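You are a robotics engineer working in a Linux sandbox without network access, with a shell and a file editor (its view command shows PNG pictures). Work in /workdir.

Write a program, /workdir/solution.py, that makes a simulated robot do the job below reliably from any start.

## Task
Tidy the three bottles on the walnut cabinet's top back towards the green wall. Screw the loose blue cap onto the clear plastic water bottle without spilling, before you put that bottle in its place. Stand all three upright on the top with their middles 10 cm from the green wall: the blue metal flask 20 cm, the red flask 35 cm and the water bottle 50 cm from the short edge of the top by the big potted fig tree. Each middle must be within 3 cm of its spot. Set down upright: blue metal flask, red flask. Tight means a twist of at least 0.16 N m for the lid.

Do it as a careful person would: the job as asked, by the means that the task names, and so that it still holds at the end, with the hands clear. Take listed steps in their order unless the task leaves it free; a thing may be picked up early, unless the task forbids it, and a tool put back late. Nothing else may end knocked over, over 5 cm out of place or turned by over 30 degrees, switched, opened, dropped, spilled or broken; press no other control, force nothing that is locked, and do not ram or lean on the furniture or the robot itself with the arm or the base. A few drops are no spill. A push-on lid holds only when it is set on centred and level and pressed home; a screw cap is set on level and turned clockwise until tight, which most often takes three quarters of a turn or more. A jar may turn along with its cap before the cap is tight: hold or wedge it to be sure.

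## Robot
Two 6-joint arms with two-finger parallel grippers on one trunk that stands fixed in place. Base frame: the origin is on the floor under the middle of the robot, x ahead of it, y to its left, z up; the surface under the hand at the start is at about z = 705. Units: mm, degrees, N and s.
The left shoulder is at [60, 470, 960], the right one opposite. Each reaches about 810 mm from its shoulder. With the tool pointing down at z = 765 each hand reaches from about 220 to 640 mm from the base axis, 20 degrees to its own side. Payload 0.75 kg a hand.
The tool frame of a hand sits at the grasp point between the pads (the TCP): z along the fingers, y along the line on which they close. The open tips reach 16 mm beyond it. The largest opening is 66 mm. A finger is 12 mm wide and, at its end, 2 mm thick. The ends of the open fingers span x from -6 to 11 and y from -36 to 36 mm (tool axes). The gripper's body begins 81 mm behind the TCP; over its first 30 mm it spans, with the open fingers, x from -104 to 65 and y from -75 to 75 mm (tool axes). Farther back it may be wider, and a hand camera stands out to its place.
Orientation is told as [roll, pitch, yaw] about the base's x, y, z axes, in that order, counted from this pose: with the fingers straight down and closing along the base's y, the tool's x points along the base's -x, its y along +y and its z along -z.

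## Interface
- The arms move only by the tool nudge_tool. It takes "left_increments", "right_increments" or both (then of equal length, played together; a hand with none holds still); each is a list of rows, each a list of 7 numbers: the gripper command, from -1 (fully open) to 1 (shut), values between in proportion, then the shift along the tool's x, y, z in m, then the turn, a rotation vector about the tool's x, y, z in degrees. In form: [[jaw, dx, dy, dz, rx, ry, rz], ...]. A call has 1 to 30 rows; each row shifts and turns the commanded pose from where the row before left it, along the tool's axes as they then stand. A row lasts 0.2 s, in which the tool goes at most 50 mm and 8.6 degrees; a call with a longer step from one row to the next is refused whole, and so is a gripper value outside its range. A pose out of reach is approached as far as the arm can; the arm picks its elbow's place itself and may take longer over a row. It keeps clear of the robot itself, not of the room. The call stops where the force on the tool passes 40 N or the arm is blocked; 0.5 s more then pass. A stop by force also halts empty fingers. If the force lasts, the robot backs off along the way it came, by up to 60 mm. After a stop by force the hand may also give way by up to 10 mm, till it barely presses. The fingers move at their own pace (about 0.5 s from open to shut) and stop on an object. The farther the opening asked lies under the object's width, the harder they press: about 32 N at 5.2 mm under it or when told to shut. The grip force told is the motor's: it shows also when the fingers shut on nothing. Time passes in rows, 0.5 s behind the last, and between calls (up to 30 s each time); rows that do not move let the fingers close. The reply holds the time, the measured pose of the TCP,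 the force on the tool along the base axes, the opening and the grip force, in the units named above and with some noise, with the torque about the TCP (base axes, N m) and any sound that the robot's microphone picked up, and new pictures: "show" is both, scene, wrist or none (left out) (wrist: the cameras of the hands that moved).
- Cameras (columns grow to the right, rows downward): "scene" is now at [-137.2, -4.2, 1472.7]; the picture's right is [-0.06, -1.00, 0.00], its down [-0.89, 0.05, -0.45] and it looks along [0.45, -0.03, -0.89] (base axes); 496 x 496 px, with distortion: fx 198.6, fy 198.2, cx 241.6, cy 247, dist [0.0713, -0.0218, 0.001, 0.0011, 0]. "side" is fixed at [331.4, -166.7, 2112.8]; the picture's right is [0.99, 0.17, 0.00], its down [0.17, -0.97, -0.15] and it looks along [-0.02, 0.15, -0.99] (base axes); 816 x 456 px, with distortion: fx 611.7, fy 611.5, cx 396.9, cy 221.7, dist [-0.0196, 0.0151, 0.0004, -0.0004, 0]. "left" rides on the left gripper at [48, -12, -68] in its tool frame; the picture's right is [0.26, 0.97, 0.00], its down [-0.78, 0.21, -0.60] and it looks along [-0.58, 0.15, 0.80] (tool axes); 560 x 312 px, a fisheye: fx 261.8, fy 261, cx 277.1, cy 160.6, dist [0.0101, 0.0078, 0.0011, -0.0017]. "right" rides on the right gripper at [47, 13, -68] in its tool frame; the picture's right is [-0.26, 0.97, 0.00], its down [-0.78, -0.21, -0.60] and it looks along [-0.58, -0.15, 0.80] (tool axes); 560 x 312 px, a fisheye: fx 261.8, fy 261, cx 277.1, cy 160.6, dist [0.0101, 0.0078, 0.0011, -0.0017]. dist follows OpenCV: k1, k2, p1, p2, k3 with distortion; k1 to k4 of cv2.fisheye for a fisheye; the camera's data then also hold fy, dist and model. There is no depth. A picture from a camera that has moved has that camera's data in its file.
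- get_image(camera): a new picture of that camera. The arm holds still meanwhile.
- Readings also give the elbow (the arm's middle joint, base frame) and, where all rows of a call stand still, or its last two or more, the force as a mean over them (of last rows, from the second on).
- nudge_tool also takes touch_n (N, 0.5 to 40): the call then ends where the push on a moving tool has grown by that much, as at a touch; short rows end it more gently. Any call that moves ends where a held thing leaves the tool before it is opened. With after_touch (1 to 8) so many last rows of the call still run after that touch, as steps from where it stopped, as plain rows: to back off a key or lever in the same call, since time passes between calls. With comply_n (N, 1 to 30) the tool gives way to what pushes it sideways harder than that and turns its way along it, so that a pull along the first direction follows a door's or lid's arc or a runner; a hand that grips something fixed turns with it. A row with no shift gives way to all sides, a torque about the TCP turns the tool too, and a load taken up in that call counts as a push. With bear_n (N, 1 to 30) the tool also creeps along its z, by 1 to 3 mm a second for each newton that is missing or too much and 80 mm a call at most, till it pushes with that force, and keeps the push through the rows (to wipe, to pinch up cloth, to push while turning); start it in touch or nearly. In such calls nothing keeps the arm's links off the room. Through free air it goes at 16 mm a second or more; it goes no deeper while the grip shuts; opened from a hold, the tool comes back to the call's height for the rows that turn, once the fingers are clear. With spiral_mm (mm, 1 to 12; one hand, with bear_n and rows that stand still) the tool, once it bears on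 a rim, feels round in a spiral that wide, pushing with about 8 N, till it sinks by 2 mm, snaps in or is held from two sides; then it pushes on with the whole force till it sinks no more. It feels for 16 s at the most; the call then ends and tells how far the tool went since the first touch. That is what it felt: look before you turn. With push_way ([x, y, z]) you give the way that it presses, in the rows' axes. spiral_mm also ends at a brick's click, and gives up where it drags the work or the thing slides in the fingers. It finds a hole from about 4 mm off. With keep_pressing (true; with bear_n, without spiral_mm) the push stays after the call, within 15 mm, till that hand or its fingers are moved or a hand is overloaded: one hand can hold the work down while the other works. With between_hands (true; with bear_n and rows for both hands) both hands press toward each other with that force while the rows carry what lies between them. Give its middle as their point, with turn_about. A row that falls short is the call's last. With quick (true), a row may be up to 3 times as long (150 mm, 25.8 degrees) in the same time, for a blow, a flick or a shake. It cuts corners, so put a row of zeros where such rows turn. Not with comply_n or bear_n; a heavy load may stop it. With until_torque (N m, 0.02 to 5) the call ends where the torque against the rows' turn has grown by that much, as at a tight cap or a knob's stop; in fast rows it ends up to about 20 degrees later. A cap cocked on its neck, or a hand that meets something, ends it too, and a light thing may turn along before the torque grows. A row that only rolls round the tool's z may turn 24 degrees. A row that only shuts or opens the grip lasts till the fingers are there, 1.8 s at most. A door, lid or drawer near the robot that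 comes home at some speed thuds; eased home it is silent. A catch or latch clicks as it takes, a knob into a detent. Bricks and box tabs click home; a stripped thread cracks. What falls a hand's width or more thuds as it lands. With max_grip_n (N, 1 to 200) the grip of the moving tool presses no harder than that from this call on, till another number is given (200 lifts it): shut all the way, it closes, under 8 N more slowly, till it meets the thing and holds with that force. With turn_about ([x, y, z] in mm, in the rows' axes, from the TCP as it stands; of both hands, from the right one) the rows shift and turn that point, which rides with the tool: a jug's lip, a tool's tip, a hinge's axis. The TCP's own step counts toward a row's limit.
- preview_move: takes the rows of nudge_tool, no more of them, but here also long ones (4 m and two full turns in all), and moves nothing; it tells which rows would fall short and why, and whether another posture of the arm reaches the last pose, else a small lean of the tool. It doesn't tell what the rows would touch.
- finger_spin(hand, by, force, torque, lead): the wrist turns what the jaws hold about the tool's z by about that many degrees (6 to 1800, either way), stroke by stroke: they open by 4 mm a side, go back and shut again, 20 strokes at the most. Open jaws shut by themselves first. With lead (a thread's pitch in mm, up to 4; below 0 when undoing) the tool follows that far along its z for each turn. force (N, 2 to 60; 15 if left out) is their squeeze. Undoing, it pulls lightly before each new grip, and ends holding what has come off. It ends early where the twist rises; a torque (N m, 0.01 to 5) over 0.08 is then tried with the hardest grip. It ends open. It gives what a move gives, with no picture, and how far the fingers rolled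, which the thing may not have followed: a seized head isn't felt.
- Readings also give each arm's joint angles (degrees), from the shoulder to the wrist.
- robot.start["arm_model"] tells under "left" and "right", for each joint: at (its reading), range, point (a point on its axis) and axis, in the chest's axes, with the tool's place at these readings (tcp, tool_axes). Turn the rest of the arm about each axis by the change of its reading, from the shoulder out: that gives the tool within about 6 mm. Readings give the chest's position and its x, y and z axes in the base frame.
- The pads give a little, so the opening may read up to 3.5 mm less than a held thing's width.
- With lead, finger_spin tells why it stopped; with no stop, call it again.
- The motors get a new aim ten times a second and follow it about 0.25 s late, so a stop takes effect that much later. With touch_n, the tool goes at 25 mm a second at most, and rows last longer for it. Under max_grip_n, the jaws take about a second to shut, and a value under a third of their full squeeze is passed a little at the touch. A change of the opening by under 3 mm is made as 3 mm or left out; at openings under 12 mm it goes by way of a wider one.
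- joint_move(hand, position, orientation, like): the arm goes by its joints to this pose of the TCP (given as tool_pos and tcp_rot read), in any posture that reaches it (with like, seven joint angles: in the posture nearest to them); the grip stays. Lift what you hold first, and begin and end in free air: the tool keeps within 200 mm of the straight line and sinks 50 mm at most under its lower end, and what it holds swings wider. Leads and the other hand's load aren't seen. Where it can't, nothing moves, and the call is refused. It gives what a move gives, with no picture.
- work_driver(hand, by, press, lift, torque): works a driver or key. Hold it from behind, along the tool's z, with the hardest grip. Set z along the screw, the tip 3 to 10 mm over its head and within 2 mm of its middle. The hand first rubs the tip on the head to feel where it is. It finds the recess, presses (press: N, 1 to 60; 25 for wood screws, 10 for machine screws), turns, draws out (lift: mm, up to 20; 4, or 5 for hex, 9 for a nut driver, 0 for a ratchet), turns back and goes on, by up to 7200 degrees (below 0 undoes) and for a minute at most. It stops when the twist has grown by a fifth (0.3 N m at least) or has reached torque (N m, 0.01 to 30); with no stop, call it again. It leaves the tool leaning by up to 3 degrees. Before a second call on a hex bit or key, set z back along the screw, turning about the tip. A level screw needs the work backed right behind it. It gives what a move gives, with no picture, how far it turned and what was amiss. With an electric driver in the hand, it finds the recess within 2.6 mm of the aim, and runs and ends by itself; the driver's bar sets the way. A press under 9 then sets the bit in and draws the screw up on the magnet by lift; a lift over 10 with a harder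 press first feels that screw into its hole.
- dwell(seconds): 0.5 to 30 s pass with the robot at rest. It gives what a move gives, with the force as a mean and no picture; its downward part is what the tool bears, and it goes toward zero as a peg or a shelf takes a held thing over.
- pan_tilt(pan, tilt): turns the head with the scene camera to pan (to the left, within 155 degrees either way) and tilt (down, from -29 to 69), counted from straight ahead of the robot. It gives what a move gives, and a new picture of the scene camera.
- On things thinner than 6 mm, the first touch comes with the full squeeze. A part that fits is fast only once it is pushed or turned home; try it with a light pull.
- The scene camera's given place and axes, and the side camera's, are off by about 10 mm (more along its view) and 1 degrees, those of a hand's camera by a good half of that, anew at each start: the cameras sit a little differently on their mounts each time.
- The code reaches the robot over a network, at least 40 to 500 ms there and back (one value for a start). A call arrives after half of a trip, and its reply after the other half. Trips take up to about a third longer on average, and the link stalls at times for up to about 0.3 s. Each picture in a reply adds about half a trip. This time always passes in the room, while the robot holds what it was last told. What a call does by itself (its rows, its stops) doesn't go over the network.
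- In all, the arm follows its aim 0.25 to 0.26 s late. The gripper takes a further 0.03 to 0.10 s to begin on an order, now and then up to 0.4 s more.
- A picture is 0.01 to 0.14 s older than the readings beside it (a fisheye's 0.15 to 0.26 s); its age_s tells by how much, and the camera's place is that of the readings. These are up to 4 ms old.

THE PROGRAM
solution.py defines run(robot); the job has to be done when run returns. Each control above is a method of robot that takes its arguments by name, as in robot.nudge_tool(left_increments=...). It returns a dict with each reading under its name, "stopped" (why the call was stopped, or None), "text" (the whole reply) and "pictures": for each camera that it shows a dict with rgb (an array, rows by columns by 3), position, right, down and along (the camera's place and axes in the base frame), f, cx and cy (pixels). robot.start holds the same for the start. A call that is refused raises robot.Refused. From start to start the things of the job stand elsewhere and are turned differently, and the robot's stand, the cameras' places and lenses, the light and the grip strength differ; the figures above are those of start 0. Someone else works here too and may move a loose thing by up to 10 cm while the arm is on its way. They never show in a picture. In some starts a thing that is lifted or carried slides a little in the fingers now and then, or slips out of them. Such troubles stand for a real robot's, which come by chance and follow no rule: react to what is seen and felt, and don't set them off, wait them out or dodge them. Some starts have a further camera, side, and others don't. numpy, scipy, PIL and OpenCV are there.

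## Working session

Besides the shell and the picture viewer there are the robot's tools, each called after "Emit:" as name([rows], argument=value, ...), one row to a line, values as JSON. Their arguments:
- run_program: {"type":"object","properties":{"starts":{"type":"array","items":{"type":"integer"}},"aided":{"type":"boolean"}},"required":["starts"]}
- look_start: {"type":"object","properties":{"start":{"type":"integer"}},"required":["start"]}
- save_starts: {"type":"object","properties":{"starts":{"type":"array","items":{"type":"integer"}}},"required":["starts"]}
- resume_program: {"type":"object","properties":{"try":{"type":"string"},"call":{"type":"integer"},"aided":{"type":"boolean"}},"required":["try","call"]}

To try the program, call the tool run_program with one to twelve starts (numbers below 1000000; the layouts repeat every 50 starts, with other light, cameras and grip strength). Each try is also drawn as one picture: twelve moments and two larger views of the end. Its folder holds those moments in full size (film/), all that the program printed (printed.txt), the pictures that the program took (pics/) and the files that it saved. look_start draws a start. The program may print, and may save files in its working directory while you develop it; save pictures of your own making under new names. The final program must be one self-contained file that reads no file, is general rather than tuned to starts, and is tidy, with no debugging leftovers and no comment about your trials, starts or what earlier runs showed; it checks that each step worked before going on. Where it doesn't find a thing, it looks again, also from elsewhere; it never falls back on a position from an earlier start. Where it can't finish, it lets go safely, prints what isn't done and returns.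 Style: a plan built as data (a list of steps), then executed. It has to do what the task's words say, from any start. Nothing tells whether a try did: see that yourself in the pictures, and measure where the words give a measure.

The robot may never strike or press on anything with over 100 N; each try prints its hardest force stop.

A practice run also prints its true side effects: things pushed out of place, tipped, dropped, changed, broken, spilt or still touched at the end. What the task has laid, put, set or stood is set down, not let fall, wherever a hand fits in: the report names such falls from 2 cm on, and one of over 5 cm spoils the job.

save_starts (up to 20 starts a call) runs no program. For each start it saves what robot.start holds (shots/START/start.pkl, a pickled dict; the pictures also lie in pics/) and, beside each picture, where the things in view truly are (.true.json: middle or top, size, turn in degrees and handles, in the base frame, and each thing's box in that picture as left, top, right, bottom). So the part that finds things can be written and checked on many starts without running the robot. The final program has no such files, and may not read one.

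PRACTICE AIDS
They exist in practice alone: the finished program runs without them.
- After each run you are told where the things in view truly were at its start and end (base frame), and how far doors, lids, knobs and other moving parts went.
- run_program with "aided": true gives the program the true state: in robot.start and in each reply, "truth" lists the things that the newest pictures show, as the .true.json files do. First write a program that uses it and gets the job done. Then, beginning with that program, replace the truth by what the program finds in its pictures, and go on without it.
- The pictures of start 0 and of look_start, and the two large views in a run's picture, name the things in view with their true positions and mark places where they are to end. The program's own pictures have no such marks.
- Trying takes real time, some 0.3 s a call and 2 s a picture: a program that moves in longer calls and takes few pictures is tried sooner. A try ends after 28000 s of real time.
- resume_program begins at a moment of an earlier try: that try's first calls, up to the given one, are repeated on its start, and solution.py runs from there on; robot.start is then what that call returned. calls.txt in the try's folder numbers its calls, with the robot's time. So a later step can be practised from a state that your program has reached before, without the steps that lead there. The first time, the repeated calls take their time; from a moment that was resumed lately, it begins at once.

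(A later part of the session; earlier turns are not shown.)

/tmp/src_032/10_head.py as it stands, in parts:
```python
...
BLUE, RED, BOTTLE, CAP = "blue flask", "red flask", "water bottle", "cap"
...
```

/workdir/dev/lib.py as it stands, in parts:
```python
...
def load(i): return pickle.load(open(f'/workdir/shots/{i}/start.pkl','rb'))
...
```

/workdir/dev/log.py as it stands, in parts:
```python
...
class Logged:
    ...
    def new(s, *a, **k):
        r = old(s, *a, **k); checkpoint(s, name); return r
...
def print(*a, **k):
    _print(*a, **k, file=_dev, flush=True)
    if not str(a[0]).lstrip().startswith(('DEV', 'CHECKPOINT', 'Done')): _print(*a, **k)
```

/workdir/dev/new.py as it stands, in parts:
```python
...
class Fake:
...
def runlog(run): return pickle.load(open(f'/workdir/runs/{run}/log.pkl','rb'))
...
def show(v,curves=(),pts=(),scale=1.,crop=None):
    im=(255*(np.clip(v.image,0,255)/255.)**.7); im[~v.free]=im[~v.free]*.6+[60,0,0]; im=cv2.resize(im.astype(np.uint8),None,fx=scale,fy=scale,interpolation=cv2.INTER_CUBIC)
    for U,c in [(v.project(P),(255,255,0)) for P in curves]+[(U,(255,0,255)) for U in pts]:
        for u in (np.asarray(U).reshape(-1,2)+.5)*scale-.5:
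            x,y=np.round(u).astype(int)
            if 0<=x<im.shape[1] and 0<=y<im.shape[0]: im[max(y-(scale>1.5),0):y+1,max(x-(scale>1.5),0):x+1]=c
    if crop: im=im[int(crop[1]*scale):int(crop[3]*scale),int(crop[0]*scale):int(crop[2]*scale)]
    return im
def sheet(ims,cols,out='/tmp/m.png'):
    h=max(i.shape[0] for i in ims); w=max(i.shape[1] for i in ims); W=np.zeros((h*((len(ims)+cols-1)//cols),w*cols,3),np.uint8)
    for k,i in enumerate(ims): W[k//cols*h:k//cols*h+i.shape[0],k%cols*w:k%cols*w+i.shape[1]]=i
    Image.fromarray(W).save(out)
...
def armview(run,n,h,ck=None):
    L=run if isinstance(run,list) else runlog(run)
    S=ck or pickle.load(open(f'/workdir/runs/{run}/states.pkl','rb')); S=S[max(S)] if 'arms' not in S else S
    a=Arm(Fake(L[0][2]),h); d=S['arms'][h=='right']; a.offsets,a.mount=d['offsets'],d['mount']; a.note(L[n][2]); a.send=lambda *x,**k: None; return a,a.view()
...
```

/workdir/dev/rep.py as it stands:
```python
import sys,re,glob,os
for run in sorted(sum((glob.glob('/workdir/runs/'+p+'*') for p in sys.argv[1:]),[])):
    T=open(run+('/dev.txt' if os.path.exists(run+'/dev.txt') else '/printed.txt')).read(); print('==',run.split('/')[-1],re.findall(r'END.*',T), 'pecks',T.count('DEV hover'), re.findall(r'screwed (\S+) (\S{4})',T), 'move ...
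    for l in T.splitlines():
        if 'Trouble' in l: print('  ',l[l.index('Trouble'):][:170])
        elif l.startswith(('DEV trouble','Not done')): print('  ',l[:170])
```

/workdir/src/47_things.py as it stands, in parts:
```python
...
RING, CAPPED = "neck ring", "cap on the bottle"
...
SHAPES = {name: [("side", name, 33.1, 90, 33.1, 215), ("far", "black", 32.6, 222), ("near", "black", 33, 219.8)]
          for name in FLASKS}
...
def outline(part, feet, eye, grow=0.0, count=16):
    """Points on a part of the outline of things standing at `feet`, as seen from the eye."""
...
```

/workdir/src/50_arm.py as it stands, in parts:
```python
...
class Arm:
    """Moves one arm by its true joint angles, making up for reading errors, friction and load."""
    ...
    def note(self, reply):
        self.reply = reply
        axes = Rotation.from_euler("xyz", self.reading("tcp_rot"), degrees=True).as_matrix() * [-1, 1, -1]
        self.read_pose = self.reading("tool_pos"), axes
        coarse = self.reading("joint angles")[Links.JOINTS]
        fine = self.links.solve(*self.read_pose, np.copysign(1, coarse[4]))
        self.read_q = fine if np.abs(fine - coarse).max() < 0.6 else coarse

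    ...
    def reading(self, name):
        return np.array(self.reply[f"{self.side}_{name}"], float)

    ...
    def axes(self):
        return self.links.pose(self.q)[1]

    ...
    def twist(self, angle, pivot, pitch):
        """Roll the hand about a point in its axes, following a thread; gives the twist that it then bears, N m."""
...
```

```bash
cd /workdir; python3 dev/rep.py 035; grep -v "DEV   down\|^$" runs/035_start35/dev.txt | cut -c1-250 | head -120
```

```text
== 035_start119 ['END t 545.4 calls 325'] pecks 1 [('335.0', '0.56')] moves 4
== 035_start204 ['END t 609.7 calls 325'] pecks 1 [('280.0', '0.53')] moves 4
== 035_start35 ['END t 1782.1 calls 836'] pecks 14 [] moves 6
   Trouble: the cap is not in the right hand.
   DEV trouble at #148 5 ['attempt', 'cap_bottle', 'new', 'screw_cap', 'check_hold']
   Trouble: the right arm was stopped: stopped in row 9 (right hand): the held thing left the tool; the commanded pose is now the measured one.
   DEV trouble at #150 6 ['attempt', 'free_hands', 'put_cap_back', 'travel', 'follow', 'send']
   Trouble: the left arm was stopped: out of reach.
   DEV trouble at #156 6 ['attempt', 'free_hands', 'rest', 'travel', 'follow', 'send']
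   Trouble: the right hand missed the cap.
   DEV trouble at #343 5 ['attempt', 'cap_bottle', 'make_room', 'move', 'pick']
   Trouble: the right hand missed the cap.
   DEV trouble at #389 5 ['attempt', 'cap_bottle', 'make_room', 'move', 'pick']
   Trouble: the cap does not keep its place.
   DEV trouble at #430 5 ['attempt', 'cap_bottle', 'make_room', 'move', 'pick']
   Trouble: the cap is not in front of the right hand.
   DEV trouble at #463 6 ['attempt', 'cap_bottle', 'make_room', 'move', 'pick', 'sight']
   Trouble: the right hand missed the cap.
   DEV trouble at #488 5 ['attempt', 'cap_bottle', 'make_room', 'move', 'pick']
   Trouble: the right hand missed the cap.
   DEV trouble at #513 5 ['attempt', 'cap_bottle', 'make_room', 'move', 'pick']
   Trouble: the cap is not in the right hand.
   DEV trouble at #827 6 ['attempt', 'cap_bottle', 'new', 'screw_cap', 'wind_back', 'check_hold']
   Not done: screw the cap onto the water bottle; stand the blue flask on its spot; stand the red flask on its spot; stand the water bottle on its spot; check the whole row.
== 035_start36 ['END t 606.5 calls 356'] pecks 1 [('275.0', '0.50')] moves 5
== 035_start360 ['END t 609.8 calls 362'] pecks 1 [('290.0', '0.42')] moves 5
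   Trouble: the red flask has slid in the left hand.
   DEV trouble at #70 5 ['attempt', 'cap_bottle', 'make_room', 'move', 'check_hold']
== 035_start37 ['END t 633.1 calls 392'] pecks 1 [('310.0', '0.51')] moves 5
== 035_start38 ['END t 746.7 calls 436'] pecks 1 [('275.0', '0.55')] moves 6
   Trouble: the left arm was stopped: out of reach.
   DEV trouble at #125 7 ['attempt', 'cap_bottle', 'new', 'take_hold', 'travel', 'follow', 'send']
   Trouble: the blue flask was not found.
   DEV trouble at #283 4 ['attempt', 'stand', 'new', 'survey']
== 035_start39 ['END t 695.5 calls 432'] pecks 1 [('275.0', '0.56')] moves 7
   Trouble: the red flask has slid in the left hand.
   DEV trouble at #296 4 ['attempt', 'stand', 'move', 'check_hold']
   Trouble: the red flask has slid in the left hand.
   DEV trouble at #335 4 ['attempt', 'stand', 'move', 'check_hold']
== 035_start414 ['END t 570.4 calls 320'] pecks 1 [('275.0', '0.38')] moves 4
== 035_start572 ['END t 571.6 calls 362'] pecks 1 [('280.0', '0.40')] moves 5
DEV [653.6 347.7 703.5] -0.3664748286086045 dict_values([20, 21]) [array([ 0.8, -0.2, -0. , -1.5, -0.5, -1.8]), array([-2.3, -0.5,  0.7,  6.6, -1.4,  0.4])]
Done: find the wall and the top's short edge.
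DEV survey {'blue flask': ([417.0, 171.0], 1.66), 'red flask': ([372.0, 62.0], 1.78), 'water bottle': ([331.0, -132.0], 3.98), 'cap': ([321.0, -228.0], 2.01)}
CHECKPOINT 47 survey t 105.0
DEV plan cap right pitch 62 headings 147 92 gap 27 via [ 338.3 -247.4] to [ 349.7 -260.3]
DEV station [ 331.  -132.3] -66 ['cap'] 0.24
DEV glance blue flask 0.77 0.79 9; DEV glance red flask 0.83 0.82 4; DEV glance water bottle 1.41 1.38 8; DEV glance cap 0.92 0.92 0; DEV measure cap [0.76] 71 71; DEV sight #54 cap [ 318.8 -225.1  702.7]
DEV measure cap [0.51] 73 73; DEV sight #58 cap [ 320.3 -225.9  703.8]
DEV grip 30.8 [0.6 0.2 0.3]
DEV lifted [-1.7 -0.6 -2.8] 30.8
DEV leg [ 1.3 -0.1  0.2] 30.8 [ 0.   2.  -2.3]
DEV leg [ 0.5 -0.7  0.8] 30.8 [-0.2 -0.2 -1.6]
DEV   set -0.0 [-1.  -0.7 -0.2] [-0.4 -2.2 -0.6]
DEV   set -3.1 [-0.4 -0.3 -0.4] [-8.8 -7.6 10.3]
DEV survey {'blue flask': ([417.0, 171.0], 1.53), 'red flask': ([372.0, 62.0], 1.34), 'water bottle': ([333.0, -132.0], 3.32), 'cap': ([347.0, -265.0], 1.9)}
CHECKPOINT 76 survey t 164.0
DEV station [ 331.  -132.3] -66 [] -0.68
DEV glance blue flask 0.18 0.19 9; DEV glance red flask 0.0 0.18 118; DEV glance water bottle 1.04 1.03 4; DEV glance cap 0.93 0.89 4; DEV side 1493 29.2 204; DEV side foot #85 [ 330.7 -132.5  703.5] [ 331.  -132.3]
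DEV hold 51.3 [-0.1  0.3 -0.5] [ 3.7 -4.8  0.2]
CHECKPOINT 92 take_hold t 196.8
DEV glance blue flask 0.63 0.61 9; DEV glance red flask 0.63 0.63 0; DEV glance cap 1.91 1.86 4; DEV measure cap [1.0] 79 79; DEV sight #99 cap [ 348.3 -264.8  700.6]
DEV measure cap [1.0] 80 80; DEV sight #102 cap [ 348.3 -264.5  701.7]
DEV grip 30.4 [0.4 0.  1.3]
CHECKPOINT 108 fetch_cap t 229.5
DEV measure cap [0.93] 34 34; DEV measure neck ring [0.82] 74 80; DEV far #111 [-1.8 -1.3 21. ] [ 334.6 -131.4  704.1]
DEV measure cap [0.76] 30 31; DEV measure neck ring [0.49] 38 40; DEV hover #118 [ 334.2 -131.6  704.1] offset [0. 0. 0.] drift [0. 0. 0.] at [ -0.2   0.3 215.9]
DEV   peck [ -0.4  -0.6 208.5] [ 0.2  0.5 -1.9]
DEV   peck [  1.   -0.6 206.8] [2.6 3.2 5.7]
CHECKPOINT 120 seat_cap t 256.7
DEV twist q6 -136.3 lag 0.51 Mz -0.01 Fz 10.5 [ 335.8 -131.1  910.8]
DEV twist q6 -121.1 lag 0.39 Mz 0.05 Fz 7.1 [ 337.1 -131.   910.6]
DEV twist q6 -106.1 lag 0.43 Mz -0.03 Fz 10.8 [ 337.8 -130.8  910.7]
DEV twist q6 -90.9 lag 0.21 Mz 0.08 Fz 2.9 [ 338.  -131.   910.9]
DEV twist q6 -76.1 lag 0.41 Mz 0.05 Fz 6.6 [ 338.1 -131.8  910.7]
DEV twist q6 -60.7 lag 0.09 Mz 0.01 Fz 8.9 [ 338.8 -131.7  910.6]
DEV twist q6 -45.9 lag 0.44 Mz 0.07 Fz 9.2 [ 338.2 -132.   910.6]
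DEV twist q6 -30.7 lag 0.43 Mz 0.11 Fz 5.8 [ 337.9 -131.8  910.8]
DEV twist q6 -15.3 lag 0.28 Mz 0.01 Fz 8.9 [ 336.2 -131.5  910.7]
DEV twist q6 -0.1 lag 0.29 Mz -0.06 Fz 6.5 [ 335.3 -131.3  910.5]
DEV twist q6 14.9 lag 0.38 Mz 0.00 Fz 8.8 [ 335.3 -131.4  910.3]
DEV twist q6 30.1 lag 0.21 Mz 0.06 Fz 1.3 [ 335.1 -132.2  910.5]
DEV twist q6 44.9 lag 0.47 Mz 0.03 Fz 2.5 [ 334.7 -133.   910.4]
DEV twist q6 59.8 lag 0.57 Mz 0.09 Fz 0.8 [ 334.5 -133.5  910.6]
DEV twist q6 74.8 lag 0.53 Mz 0.07 Fz 1.8 [ 334.6 -133.5  910.6]
DEV twist q6 90.1 lag 0.21 Mz 0.02 Fz 1.3 [ 334.9 -133.9  910.6]
DEV twist q6 104.9 lag 0.31 Mz 0.06 Fz 2.6 [ 334.9 -133.5  910.6]
DEV twist q6 119.3 lag 0.78 Mz 0.09 Fz 1.9 [ 335.  -133.7  910.5]
DEV twist q6 124.6 lag 0.51 Mz 0.04 Fz 6.2 [ 335.4 -134.   910.5]
DEV twist q6 139.6 lag 0.33 Mz 0.06 Fz 5.0 [ 335.2 -133.8  910.8]
DEV twist q6 154.2 lag 0.60 Mz 0.03 Fz 4.7 [ 334.9 -133.1  910.8]
DEV twist q6 169.0 lag 0.63 Mz 0.07 Fz 4.0 [ 335.3 -132.6  910.8]
DEV twist q6 -149.6 lag 0.04 Mz -0.05 Fz -3.8 [ 333.4 -133.8  903.1]
DEV twist q6 -135.5 lag 1.08 Mz 0.00 Fz 3.4 [ 333.2 -130.4  903.5]
Trouble: the cap is not in the right hand.
DEV trouble at #148 5 ['attempt', 'cap_bottle', 'new', 'screw_cap', 'check_hold']
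Trouble: the right arm was stopped: stopped in row 9 (right hand): the held thing left the tool; the commanded pose is now the measured one.
DEV trouble at #150 6 ['attempt', 'free_hands', 'put_cap_back', 'travel', 'follow', 'send']
Trouble: the left arm was stopped: out of reach.
DEV trouble at #156 6 ['attempt', 'free_hands', 'rest', 'travel', 'follow', 'send']
DEV survey {'blue flask': ([417.0, 171.0], 1.53), 'red flask': ([371.0, 64.0], 1.3), 'water bottle': ([336.0, -138.0], 2.8), 'cap': ([406.0, 28.0], 0.18)}
DEV survey {'blue flask': ([417.0, 171.0], 1.53), 'red flask': ([371.0, 64.0], 1.3), 'water bottle': ([336.0, -137.0], 3.46), 'cap': ([406.0, 28.0], 0.18)}
DEV survey {'blue flask': ([417.0, 173.0], 2.32), 'red flask': ([371.0, 64.0], 1.52), 'water bottle': ([336.0, -137.0], 3.46), 'cap': ([406.0, 28.0], 0.18)}
DEV survey {'blue flask': ([416.0, 174.0], 2.44), 'red flask': ([372.0, 62.0], 1.81), 'water bottle': ([336.0, -137.0], 4.08), 'cap': ([414.0, 31.0], 0.83)}
CHECKPOINT 169 survey t 370.9
DEV plan water bottle right pitch 90 headings 51 45 gap 95 via [ 340.5 -156.4] to [ 350.3 -180.3]
DEV plan water bottle right pitch 90 headings 51 47 gap 95 via [ 340.5 -146.4] to [ 350.4 -160.3]
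DEV plan water bottle right pitch 90 headings 51 43 gap 95 via [ 341.5 -170.2] to [ 350.1 -200.3]
DEV plan water bottle right pitch 90 headings 51 43 gap 95 via [ 350.5 -156.5] to [ 370.3 -180.4]
DEV plan water bottle right pitch 90 headings 51 41 gap 95 via [ 350.4 -166.5] to [ 370.1 -200.4]
DEV plan water bottle right pitch 90 headings 51 45 gap 95 via [ 350.5 -146.5] to [ 370.4 -160.4]
DEV plan water bottle right pitch 90 headings 51 43 gap 95 via [ 360.5 -146.6] to [ 390.4 -160.6]
DEV plan water bottle right pitch 90 headings 51 41 gap 95 via [ 363.8 -159.2] to [ 390.3 -180.6]
DEV plan water bottle right pitch 90 headings 51 42 gap 95 via [ 380.6 -136.7] to [ 430.5 -140.8]
DEV plan red flask left pitch 58 headings 3 -36 gap 35 via [338.1 159.3] to [353.1 259.7]
DEV plan blue flask left pitch 58 headings 24 -33 gap 13 via [484.7 159.9] to [552.4 148.4]
DEV plan red flask left pitch 44 headings -76 -28 gap 25 via [445.9 118.5] to [551.4  -1.6]
DEV plan water bottle right pitch 90 headings 51 47 gap 130 via [ 360.7 -126.6] to [ 390.6 -120.6]
DEV plan red flask left pitch 58 headings 3 -36 gap 35 via [338.1 159.3] to [353.1 259.7]
DEV plan blue flask left pitch 58 headings 24 -33 gap 13 via [484.7 159.9] to [552.4 148.4]
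DEV plan red flask left pitch 44 headings -76 -28 gap 25 via [445.9 118.5] to [551.4  -1.6]
DEV plan water bottle right pitch 90 headings 51 48 gap 130 via [ 360.7 -116.6] to [ 390.8 -100.6]
DEV plan red flask left pitch 58 headings 3 -36 gap 35 via [338.1 159.3] to [353.1 259.7]
DEV glance blue flask 0.25 0.31 60; DEV glance red flask 0.77 0.76 6; DEV glance water bottle 1.39 1.31 6; DEV glance cap 0.2 0.19 6; DEV measure red flask [0.75] 103 103; DEV sight #176 red flask [370.7  61.7 705.7]
DEV measure red flask [0.22] 46 46; DEV sight #185 red flask [369.7  61.2 706.1]
DEV grip 61.9 [-0.3  0.6 -1. ]
DEV mark #194 1.0; DEV lifted [2.5 0.5 2.8] 61.9
DEV mark #199 1.0; DEV leg [ 2.9 -0.3  2.4] 62.3 [  5.3 -11.5  -3.2]
DEV mark #201 1.0; DEV leg [ 0.5 -1.   2.1] 62.3 [-0.6  0.6 -5.1]
DEV mark #203 0.9; DEV leg [ 0.3 -0.6  2.5] 62.3 [ 0.3 -1.3 -4.1]
DEV mark #205 1.0; DEV leg [ 0.6 -1.4  2.3] 62.3 [ 3.  -5.2 -3.2]
DEV mark #207 1.0; DEV leg [-0.4 -1.7  1.3] 62.3 [ 3.  -5.9 -4. ]
DEV mark #209 0.9; DEV leg [-0.7 -0.5  0.7] 61.9 [-0.1 -1.4 -5.9]
DEV mark #211 1.0; DEV leg [ 0.1 -0.8  1.6] 61.9 [ 4.4 -2.5 -6.1]
DEV mark #213 1.0; DEV leg [1.4 0.3 2.3] 61.9 [ 5.2 -1.6 -4.7]
DEV mark #215 1.0; DEV leg [-0.1 -0.7  0.4] 61.9 [ 2.2 -4.1 -3.9]
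DEV mark #218 1.0; DEV   set -2.0 [0.8 0.6 0.6] [-3.4  4.4 -5.2]
DEV   set -7.0 [ 2.4 -0.1 -0.3] [-1.3  2.2  0.4]
DEV survey {'blue flask': ([419.0, 176.0], 1.36), 'red flask': ([356.0, 254.0], 1.45), 'water bottle': ([336.0, -138.0], 3.08), 'cap': ([409.0, 0.0], 1.08)}
CHECKPOINT 228 survey t 498.4
DEV plan water bottle right pitch 90 headings 51 47 gap 130 via [ 340.5 -146.4] to [ 350.4 -160.3]
DEV plan water bottle right pitch 90 headings 51 45 gap 130 via [ 340.5 -156.4] to [ 350.3 -180.3]
DEV plan cap right pitch 75 headings 37 51 gap 32 via [ 505.4 -135.7] to [ 549.5 -301.6]
DEV station [ 350.3 -180.3] -66 ['cap', 'water bottle'] 0.8
DEV glance blue flask 0.83 0.82 9; DEV glance red flask 0.67 0.63 6; DEV glance water bottle 2.42 2.44 6; DEV glance cap 1.16 1.52 16; DEV measure neck ring [0.99] 79 80; DEV sight #235 water bottle [ 340.  -137.4  704.1]
DEV measure neck ring [0.99] 79 80; DEV sight #239 water bottle [ 339.9 -137.4  704. ]
DEV grip 24.3 [ 0.1 -0.4  4.2]
DEV lifted [1.9 1.8 0.8] 24.3
DEV leg [ 0.4  0.6 -0. ] 24.3 [ 3.7  5.3 -4.7]
DEV leg [0.4 0.2 1.1] 24.3 [ 0.2 -0.1 -6.7]
DEV   set -0.9 [-0.2 -0.   0.1] [-2.1 -1.7 -5.2]
DEV   set -4.8 [ 1.2  1.3 -0.1] [-4.3 -4.3 -5.3]
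DEV   set -8.7 [2.9 2.6 0.2] [6.  8.3 7.6]
DEV survey {'blue flask': ([417.0, 174.0], 1.46), 'red flask': ([356.0, 254.0], 1.48), 'water bottle': ([343.0, -183.0], 3.68), 'cap': ([411.0, 16.0], 0.92)}
CHECKPOINT 259 survey t 574.8
DEV plan water bottle right pitch 90 headings 45 45 gap 146 via [ 350.3 -180.3] to [ 350.3 -180.3]
DEV plan water bottle right pitch 90 headings 45 43 gap 146 via [ 349.5 -194.4] to [ 350.1 -200.3]
DEV plan water bottle right pitch 90 headings 45 43 gap 146 via [ 362.9 -181.1] to [ 370.3 -180.4]
DEV plan water bottle right pitch 90 headings 45 47 gap 146 via [ 349.6 -167.7] to [ 350.4 -160.3]
DEV plan water bottle right pitch 90 headings 45 41 gap 146 via [ 359.1 -191.5] to [ 370.1 -200.4]
DEV plan water bottle right pitch 90 headings 45 45 gap 146 via [ 359.2 -171.5] to [ 370.4 -160.4]
```

View /workdir/runs/035_start35/film.png

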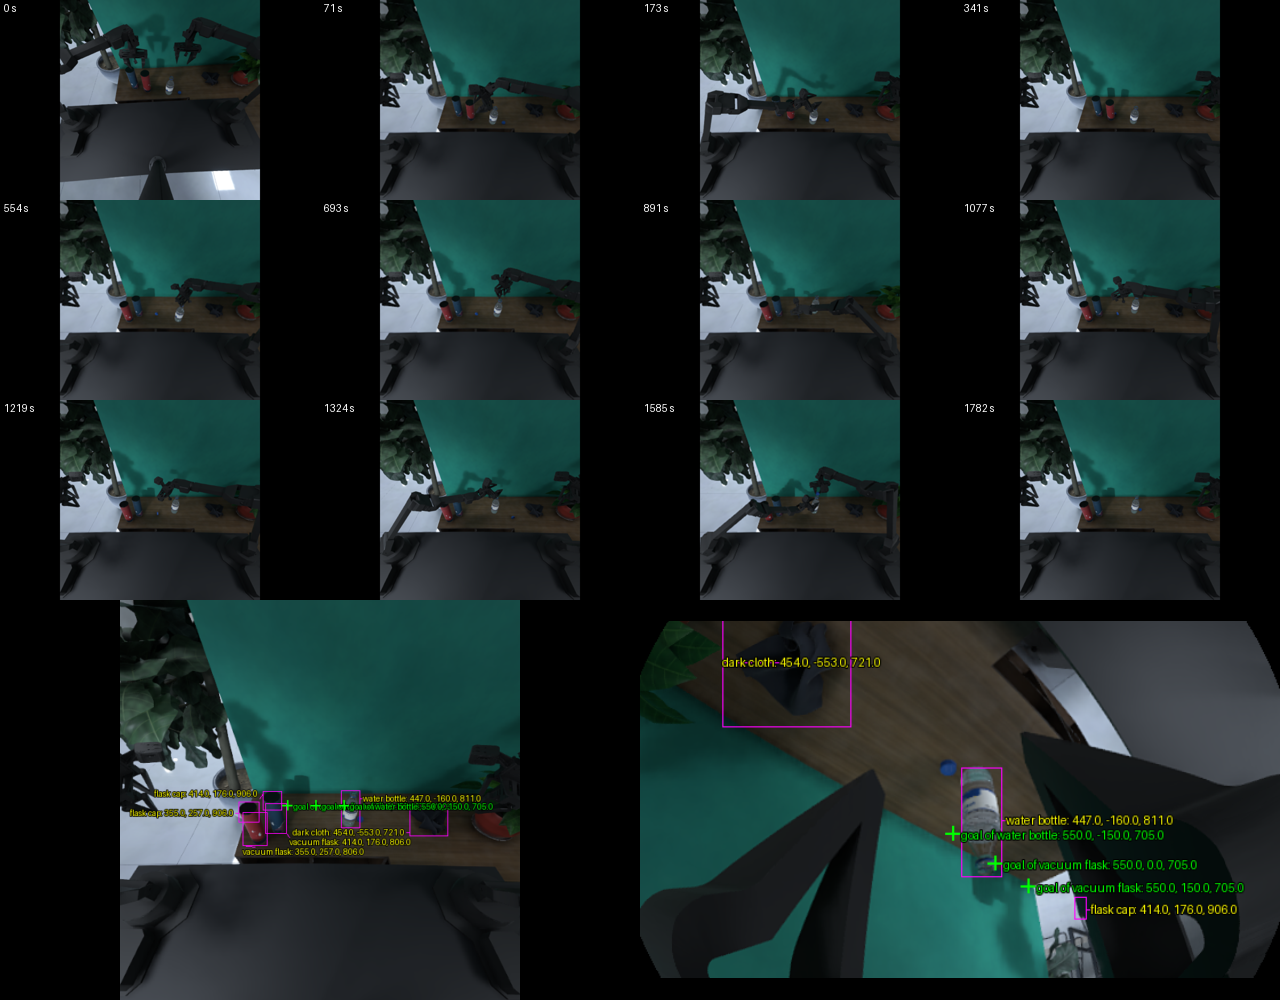

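```bash
cd /workdir; cat > /tmp/seat.py <<'E'
import re,glob,os,numpy as np
np.set_printoptions(precision=1,suppress=True,linewidth=250)
def arr(s): return np.array(s.split(),float)
for run in sorted(glob.glob('/workdir/runs/029*')+glob.glob('/workdir/runs/03[02-9]*')):
    T=open(run+('/dev.txt' if os.path.exists(run+'/dev.txt') else '/printed.txt')).read()
    for blk in T.split('DEV far')[1:]:
        m=re.match(r' #\d+ \[(.*?)\] \[(.*?)\]',blk)
        if not m: continue
        hold,foot=arr(m[1]),arr(m[2])
        seen=[arr(x)[2] for x in re.findall(r'DEV hover #\d+ \[(.*?)\]',blk)]
        pk=[(arr(a),arr(b)) for a,b in re.findall(r'DEV   peck \[(.*?)\] \[(.*?)\]',blk)]
        tw=[arr(x) for x in re.findall(r'DEV twist.*?\[(.*?)\]',blk)]
        fz=[float(x) for x in re.findall(r'DEV twist.*?Fz (\S+)',blk)]
        z=np.array([t[2] for t in tw])-foot[2]
        print(run[-9:].lstrip('_'),hold,round(foot[2],1),'|',' '.join('%.1f/%.1f(%d)'%(a[0][2],b[0][2],b[1][2]) for a,b in zip(pk[::2],pk[1::2]))[:90],'| z',z[[0,2,5,9,13,17]] if len(z)>17 else z,'end',z[-1].round(1) if len(z) else None,'Fz',np.mean(fz[:10]).round(1))
E
python3 /tmp/seat.py
```

```text
29_start1 [ 1.3 -0.8 18.1] 703.9 | 209.7/205.8(-2) | z [205.4 205.3 205.  204.4 203.6 202.8] end 202.6 Fz -0.8
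29_start2 [ 0.4 -0.8 18.4] 705.2 | 211.5/210.4(7) 212.9/212.1(6) 213.3/212.1(4) 209.4/206.2(7) | z [203.2 202.8 202.5 202.  201.6 200.8] end 200.5 Fz 3.2
29_start4 [-0.6 -0.8 18.5] 705.2 | 207.6/205.9(3) | z [205.7 205.5 205.  204.5 203.6 203.1] end 203.0 Fz 4.0
29_start5 [-2.2 -0.7 18.3] 704.4 | 213.2/213.0(6) 213.3/207.1(7) | z [206.9 206.7 206.5 206.  205.3 204.7] end 204.1 Fz 4.3
29_start6 [-0.5 -1.1 19.2] 703.3 |  | z [] end None Fz nan
29_start6 [-0.3 -1.3 19.4] 703.0 | 211.9/205.6(-3) | z [205.5 205.3 205.  204.2 203.8 203.1] end 202.9 Fz 2.4
29_start7 [-0.1 -0.8 18.8] 707.6 | 203.7/203.5(3) | z [203.4 203.1 202.7 202.1 201.4 200.8] end 200.6 Fz 3.3
0_start10 [-0.  -0.7 18.4] 702.8 | 209.5/204.3(4) | z [204.4 204.1 203.5 203.3 202.4 202.3] end 201.4 Fz 0.5
0_start11 [-0.6 -0.9 19.1] 704.4 | 205.3/205.2(6) | z [205.2 204.9 204.5 204.2 203.4 202.8] end 202.4 Fz 5.2
0_start12 [-2.1 -0.6 18.6] 705.2 | 209.6/209.4(12) | z [209.5 209.8 209.6 209.4 206.7 202.6] end 197.1 Fz 11.5
0_start13 [-1.4 -1.4 19.9] 705.5 | 209.0/209.0(8) | z [209.  208.9 209.2 208.9 207.8 206.6] end 199.1 Fz 5.5
30_start8 [ 0.6 -0.6 18.5] 705.4 | 211.2/204.8(-1) | z [204.8 204.7 204.6 204.3 203.6 203. ] end 201.9 Fz 0.3
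30_start9 [-0.3 -0.8 19.4] 705.8 | 210.7/209.9(8) 210.5/204.9(4) | z [203.9 203.6 203.  202.3 201.8 201. ] end 200.8 Fz -2.0
2_start14 [ 0.  -0.6 18.9] 702.3 | 208.8/205.8(6) | z [205.7 205.4 205.2 204.3 204.  203.6] end 202.6 Fz -0.5
2_start17 [-4.8 -2.4 23.9] 705.2 | 211.2/211.1(7) 209.2/204.7(3) | z [204.2 203.8 203.7 203.1 202.5 201.7] end 201.5 Fz 1.7
2_start18 [ 0.8 -0.7 18.4] 705.5 | 206.9/205.5(6) | z [205.4 205.2 204.9 204.7 203.9 202.8] end 202.5 Fz -2.1
2_start19 [ 0.9 -0.7 18. ] 705.3 | 211.6/205.4(2) | z [205.3 204.8 204.6 204.2 203.7 202.8] end 202.5 Fz 0.1
2_start20 [-0.8 -0.7 17.7] 701.9 | 210.5/207.6(4) | z [207.5 207.2 206.4 205.7 204.9 204.6] end 204.4 Fz 7.2
2_start21 [-0.1 -0.5 18.2] 702.9 | 205.9/205.9(12) | z [205.7 205.3 205.  204.5 203.7 203.1] end 203.1 Fz 4.4
2_start22 [-4.6 -1.7 21.5] 704.7 | 209.4/209.6(0) 211.2/211.0(9) 211.6/210.9(12) 209.3/204.9(5) | z [205.9 205.5 205.1 204.7 204.  203.5] end 202.9 Fz 2.4
3_start15 [-1.1 -0.8 18.6] 706.8 | 207.7/206.2(0) | z [203.5 203.2 202.6 202.  201.4 200.8] end 200.4 Fz 1.3
3_start23 [-0.4 -0.6 18. ] 704.1 | 209.2/204.6(-2) | z [204.5 204.2 203.7 202.9 202.4 202.1] end 201.9 Fz 0.8
3_start25 [-0.9 -0.4 18.6] 704.7 | 212.0/205.5(7) | z [205.3 205.  204.6 204.  203.5 202.8] end 202.5 Fz 0.5
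3_start26 [-0.4 -0.8 18.9] 703.2 | 210.0/206.7(3) | z [206.6 206.3 206.  205.3 204.8 204.1] end 203.8 Fz 3.4
3_start27 [-0.8 -0.9 19.2] 705.0 | 208.9/204.1(5) | z [204.  203.4 202.9 202.6 201.7 201.1] end 201.0 Fz 3.9
3_start28 [ 0.  -0.7 18.1] 702.2 | 208.2/205.6(7) | z [205.5 205.3 205.1 204.5 203.9 203.3] end 203.1 Fz 3.7
3_start29 [ 0.6 -0.6 17.8] 701.3 | 208.6/207.6(5) | z [207.5 207.3 207.  206.  205.5 204.7] end 204.1 Fz 2.1
3_start30 [ 0.8 -0.7 18.5] 700.4 | 208.3/207.1(7) | z [207.  206.7 206.4 205.6 205.  204.3] end 204.1 Fz 3.6
4_start31 [-0.8 -0.5 18.7] 702.6 | 208.6/206.1(0) | z [206.1 205.7 205.3 204.6 204.2 203.6] end 203.3 Fz 3.2
4_start32 [ 0.  -0.4 18.9] 703.2 | 208.9/207.1(9) | z [207.  206.4 206.2 205.8 205.4 204.8] end 203.7 Fz 4.5
4_start33 [ 0.7 -0.6 18.5] 703.8 | 211.2/211.4(12) 208.4/204.4(1) | z [204.7 204.5 204.2 203.8 203.2 202.6] end 202.0 Fz 1.3
4_start34 [-0.3 -0.7 18.4] 702.9 | 209.1/205.6(8) | z [205.5 205.5 204.9 204.7 204.2 203.4] end 202.5 Fz 3.2
start119 [ 1.2 -0.9 19. ] 706.1 | 210.7/203.3(-9) | z [203.5 203.4 203.4 203.  202.  201.5] end 198.6 Fz -2.1
start204 [ 0.1 -0.7 18.1] 705.5 | 210.2/204.3(5) | z [204.2 204.1 203.7 203.2 202.4 202. ] end 201.8 Fz -0.8
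5_start35 [-1.8 -1.3 21. ] 704.1 | 208.5/206.8(5) | z [206.7 206.6 206.5 206.4 206.5 206.4] end 199.4 Fz 7.7
5_start35 [-4.3 -1.5 19.1] 703.0 | 212.3/212.2(7) 210.6/210.6(7) 210.1/210.1(10) 210.2/210.0(9) 209.1/208.5(10) 210.1/209.4(7 | z [210.8 211.1 211.2 211.6 211.2 211.1] end 209.6 Fz 6.2
5_start36 [-1.1 -0.4 18.6] 702.3 | 208.6/206.4(0) | z [206.2 205.9 205.1 204.7 203.9 203.5] end 203.3 Fz 5.6
start360 [-1.  -0.6 18.3] 703.0 | 208.8/204.0(0) | z [203.9 203.6 203.3 202.7 202.  201.6] end 201.1 Fz 3.5
5_start37 [-0.3 -0.5 18.2] 704.2 | 210.7/206.3(0) | z [206.3 203.9 203.7 203.4 203.1 202.4] end 201.1 Fz 1.2
5_start38 [-0.8 -0.8 18.4] 701.6 | 207.5/207.4(2) | z [207.2 207.1 206.7 206.2 205.5 204.8] end 204.4 Fz 4.7
5_start39 [-1.  -0.8 18.4] 705.2 | 209.7/202.7(-2) | z [202.6 202.3 201.8 201.3 201.3 201.6] end 201.4 Fz 3.9
start414 [-0.6 -0.4 17.7] 702.4 | 209.7/205.7(3) | z [205.6 205.2 204.8 204.4 203.6 202.8] end 202.9 Fz 5.2
start572 [ 0.5 -0.5 18. ] 704.1 | 209.8/205.6(-1) | z [205.5 205.3 204.9 204.5 203.9 203.2] end 202.4 Fz 1.0
numpy/_core/fromnumeric.py:3860: RuntimeWarning: Mean of empty slice.
  return _methods._mean(a, axis=axis, dtype=dtype,
numpy/_core/_methods.py:144: RuntimeWarning: invalid value encountered in scalar divide
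  ret = ret.dtype.type(ret / rcount)
```

```bash
cd /workdir; cat > /tmp/a.py <<'E'
exec(open('/workdir/dev/new.py').read())
np.set_printoptions(precision=1,suppress=True,linewidth=200)
L=runlog('035_start35'); SS=pickle.load(open('/workdir/runs/035_start35/states.pkl','rb')); S=SS[120]
a=Arm(Fake(L[0][2]),'right'); a.offsets=S['arms'][1]['offsets']; b=Arm(Fake(L[0][2]),'left'); b.offsets=S['arms'][0]['offsets']
for n in list(range(108,124))+list(range(140,158)):
    r=L[n][2]
    if 'right_tool_pos' not in r: continue
    a.note(r); b.note(r); print(n,r['t'],a.tcp,a.opening,r['right_finger_force'],a.reading('force'),a.axes[:,2].round(3).tolist(),'L',b.tcp,b.opening,[l[:80] for l in r['text'].split('\n') if not l.startswith(('left_', 'right_', 'chest', 'head', 't:')) and 'joints allow' not in l][:2])
ims=[]
hf=S['arms'][1]['hold']['foot']
for n,f in ((111,[334.6,-131.4,704.1]),(116,[334.2,-131.6,704.1])):
    while 'right' not in (L[n][2].get('pictures') or {}): n+=1
    a,v=armview(L,n,'right',S); f=np.array(f); c=a.tcp+a.axes@hf
    ims.append(show(v,[outline(p,f,v.eye,0,40) for p in SHAPES[RING]]+[outline(p,c,v.eye,0,40) for p in SHAPES[CAP]],[],3,(150,0,420,200)))
sheet(ims,2)
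E
python3 /tmp/a.py | cut -c1-250
```

```text
108 229.5 [ 348.2 -263.4  982.9] 30.4 20.4 [ 0.1 -1.1 -1.5] [0.004, -0.001, -1.0] L [ 330.1 -132.6  862.6] 51.3 []
109 236.4 [ 339.1 -160.5  982.5] 30.4 21.2 [-10.8 -13.9  -5.7] [-0.008, -0.006, -1.0] L [ 330.2 -132.6  862.6] 51.3 []
110 239.2 [ 331.5 -132.7  981.1] 30.4 20.7 [3.5 4.7 0.1] [-0.008, -0.01, -1.0] L [ 330.2 -132.6  862.6] 51.3 []
111 240.3 [ 331.6 -132.6  981.4] 30.4 20.9 [-3.3 -3.1 -4.4] [-0.006, -0.009, -1.0] L [ 330.2 -132.6  862.6] 51.3 []
112 242.6 [ 336.7 -130.7  949.9] 30.4 20.9 [ 0.2 -1.3 -4.6] [-0.007, -0.009, -1.0] L [ 330.2 -132.6  862.6] 51.3 []
113 244.5 [ 337.4 -131.4  943.8] 30.4 20.6 [ 2.4  2.8 -1.1] [-0.0, -0.001, -1.0] L [ 330.2 -132.5  862.6] 51.3 []
114 245.5 [ 337.4 -131.4  943.9] 30.4 21.0 [ 1.9  3.8 -1.1] [-0.0, -0.001, -1.0] L [ 330.2 -132.5  862.6] 51.3 []
115 247.4 [ 337.9 -133.4  941.3] 30.4 20.6 [-3.3 -5.7 -4. ] [-0.001, -0.003, -1.0] L [ 330.2 -132.5  862.6] 51.3 []
116 249.1 [ 339.2 -131.5  944.5] 30.4 20.9 [3.4 5.7 1.3] [0.002, 0.002, -1.0] L [ 330.2 -132.5  862.6] 51.3 []
117 250.7 [ 339.1 -131.9  943.1] 30.4 20.8 [7.7 7.4 1.5] [0.005, 0.001, -1.0] L [ 330.1 -132.5  862.6] 51.3 []
118 252.3 [ 338.1 -132.1  943. ] 30.4 21.3 [ 0.9  0.1 -1.8] [0.001, -0.0, -1.0] L [ 330.2 -132.5  862.6] 51.3 []
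119 254.6 [ 337.8 -133.   935.6] 30.4 20.7 [ 0.2  0.5 -1.9] [-0.0, -0.003, -1.0] L [ 330.2 -132.4  862.6] 51.3 []
120 256.7 [ 339.2 -133.   933.9] 30.4 20.9 [2.6 3.2 5.7] [0.002, 0.001, -1.0] L [ 331.3 -132.2  862.6] 51.3 []
121 258.4 [ 339.4 -132.9  933.9] 30.4 20.8 [ 9.  12.4 10.5] [0.004, 0.003, -1.0] L [ 331.  -132.3  862.6] 51.3 []
122 260.0 [ 340.1 -133.7  933.7] 30.4 20.5 [6.8 7.1 7.1] [0.008, 0.002, -1.0] L [ 330.9 -132.3  862.6] 51.3 []
123 261.6 [ 339.9 -134.3  933.8] 30.4 21.0 [10.4 11.8 10.8] [0.011, 0.004, -1.0] L [ 330.9 -132.3  862.6] 51.3 []
140 289.4 [ 336.9 -130.5  933.9] 30.4 21.1 [-6.5 -9.7  5. ] [0.014, 0.009, -1.0] L [ 330.9 -132.2  862.7] 51.3 []
141 291.1 [ 337.4 -130.4  933.9] 30.4 20.9 [ -8.5 -10.    4.7] [0.014, 0.01, -1.0] L [ 331.  -132.2  862.7] 51.3 []
142 292.8 [ 338.6 -130.8  933.9] 30.4 20.5 [-7.1 -8.5  4. ] [0.014, 0.011, -1.0] L [ 331.  -132.2  862.7] 50.9 []
143 294.6 [ 338.2 -130.2  931.4] 45.6 0.1 [-3.2 -4.6  3.4] [0.008, 0.01, -1.0] L [ 330.9 -132.3  862.7] 50.9 []
144 301.4 [ 330.1 -130.9  922.7] 46.0 0.5 [ 7.5 12.   2.1] [-0.002, -0.004, -1.0] L [ 330.7 -132.4  862.7] 50.9 []
145 308.2 [ 336.  -135.6  923.2] 45.6 0.1 [-7.2 -8.5 -5. ] [-0.001, -0.005, -1.0] L [ 330.7 -132.4  862.7] 50.9 ['heard: thud']
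146 310.1 [ 337.4 -134.5  926.1] 45.6 0.0 [ -7.9 -12.1  -3.8] [0.003, -0.002, -1.0] L [ 330.7 -132.4  862.7] 50.9 []
147 311.9 [ 336.4 -132.4  926.6] 25.5 21.0 [-8.5 -9.   1. ] [-0.0, 0.003, -1.0] L [ 330.4 -132.8  863.1] 52.4 []
148 314.0 [ 336.9 -132.2  926.5] 24.7 21.5 [ 5.7 10.3  3.4] [0.003, 0.003, -1.0] L [ 330.4 -132.8  863.1] 50.9 []
149 317.5 [ 335.8 -135.6  954.9] 24.7 21.1 [  7.5   7.3 -17. ] [-0.033, -0.041, -0.999] L [ 328.8 -138.3  891.7] 50.9 []
150 320.6 [ 343.6 -164.1  959.7] 0.0 16.6 [-1.1 -0.8 -0.7] [-0.028, -0.029, -0.999] L [ 328.9 -133.9  866.9] 49.4 ['stopped in row 9 (right hand): the held thing left the tool; the commanded pose ']
151 322.5 [ 343.8 -164.   959.5] 46.0 0.1 [5.  5.9 2.5] [-0.027, -0.028, -0.999] L [ 329.  -133.8  866.9] 49.4 []
152 325.9 [ 239.4 -431.  1097.9] 46.0 0.1 [0.2 2.  0.9] [0.123, 0.167, -0.978] L [ 329.1 -133.8  866.8] 49.4 []
153 327.8 [ 239.4 -431.1 1097.8] 46.0 0.1 [-0.9  1.6  0. ] [0.123, 0.167, -0.978] L [ 329.1 -133.7  866.8] 65.4 []
154 330.0 [ 239.4 -431.2 1097.6] 46.0 0.0 [-1.3  1.6 -0.8] [0.124, 0.167, -0.978] L [ 328.5 -134.4  889.5] 65.4 []
155 332.9 [ 239.3 -431.3 1097.5] 46.0 0.0 [-1.1  0.5  1.2] [0.121, 0.167, -0.979] L [ 326.7 -134.5 1015.2] 65.4 []
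156 336.0 [ 239.1 -431.2 1097.5] 46.0 0.0 [-0.4 -1.   0.4] [0.121, 0.167, -0.979] L [ 239.3   35.  1190.9] 65.4 ['left hand out of reach, approached as far as the arm can: row 11 (row 11: the ar']
157 341.0 [ 239.1 -431.2 1097.3] 46.0 0.1 [-1.9  0.5  0.8] [0.121, 0.167, -0.979] L [ 234.8  435.  1094.5] 65.4 []
```

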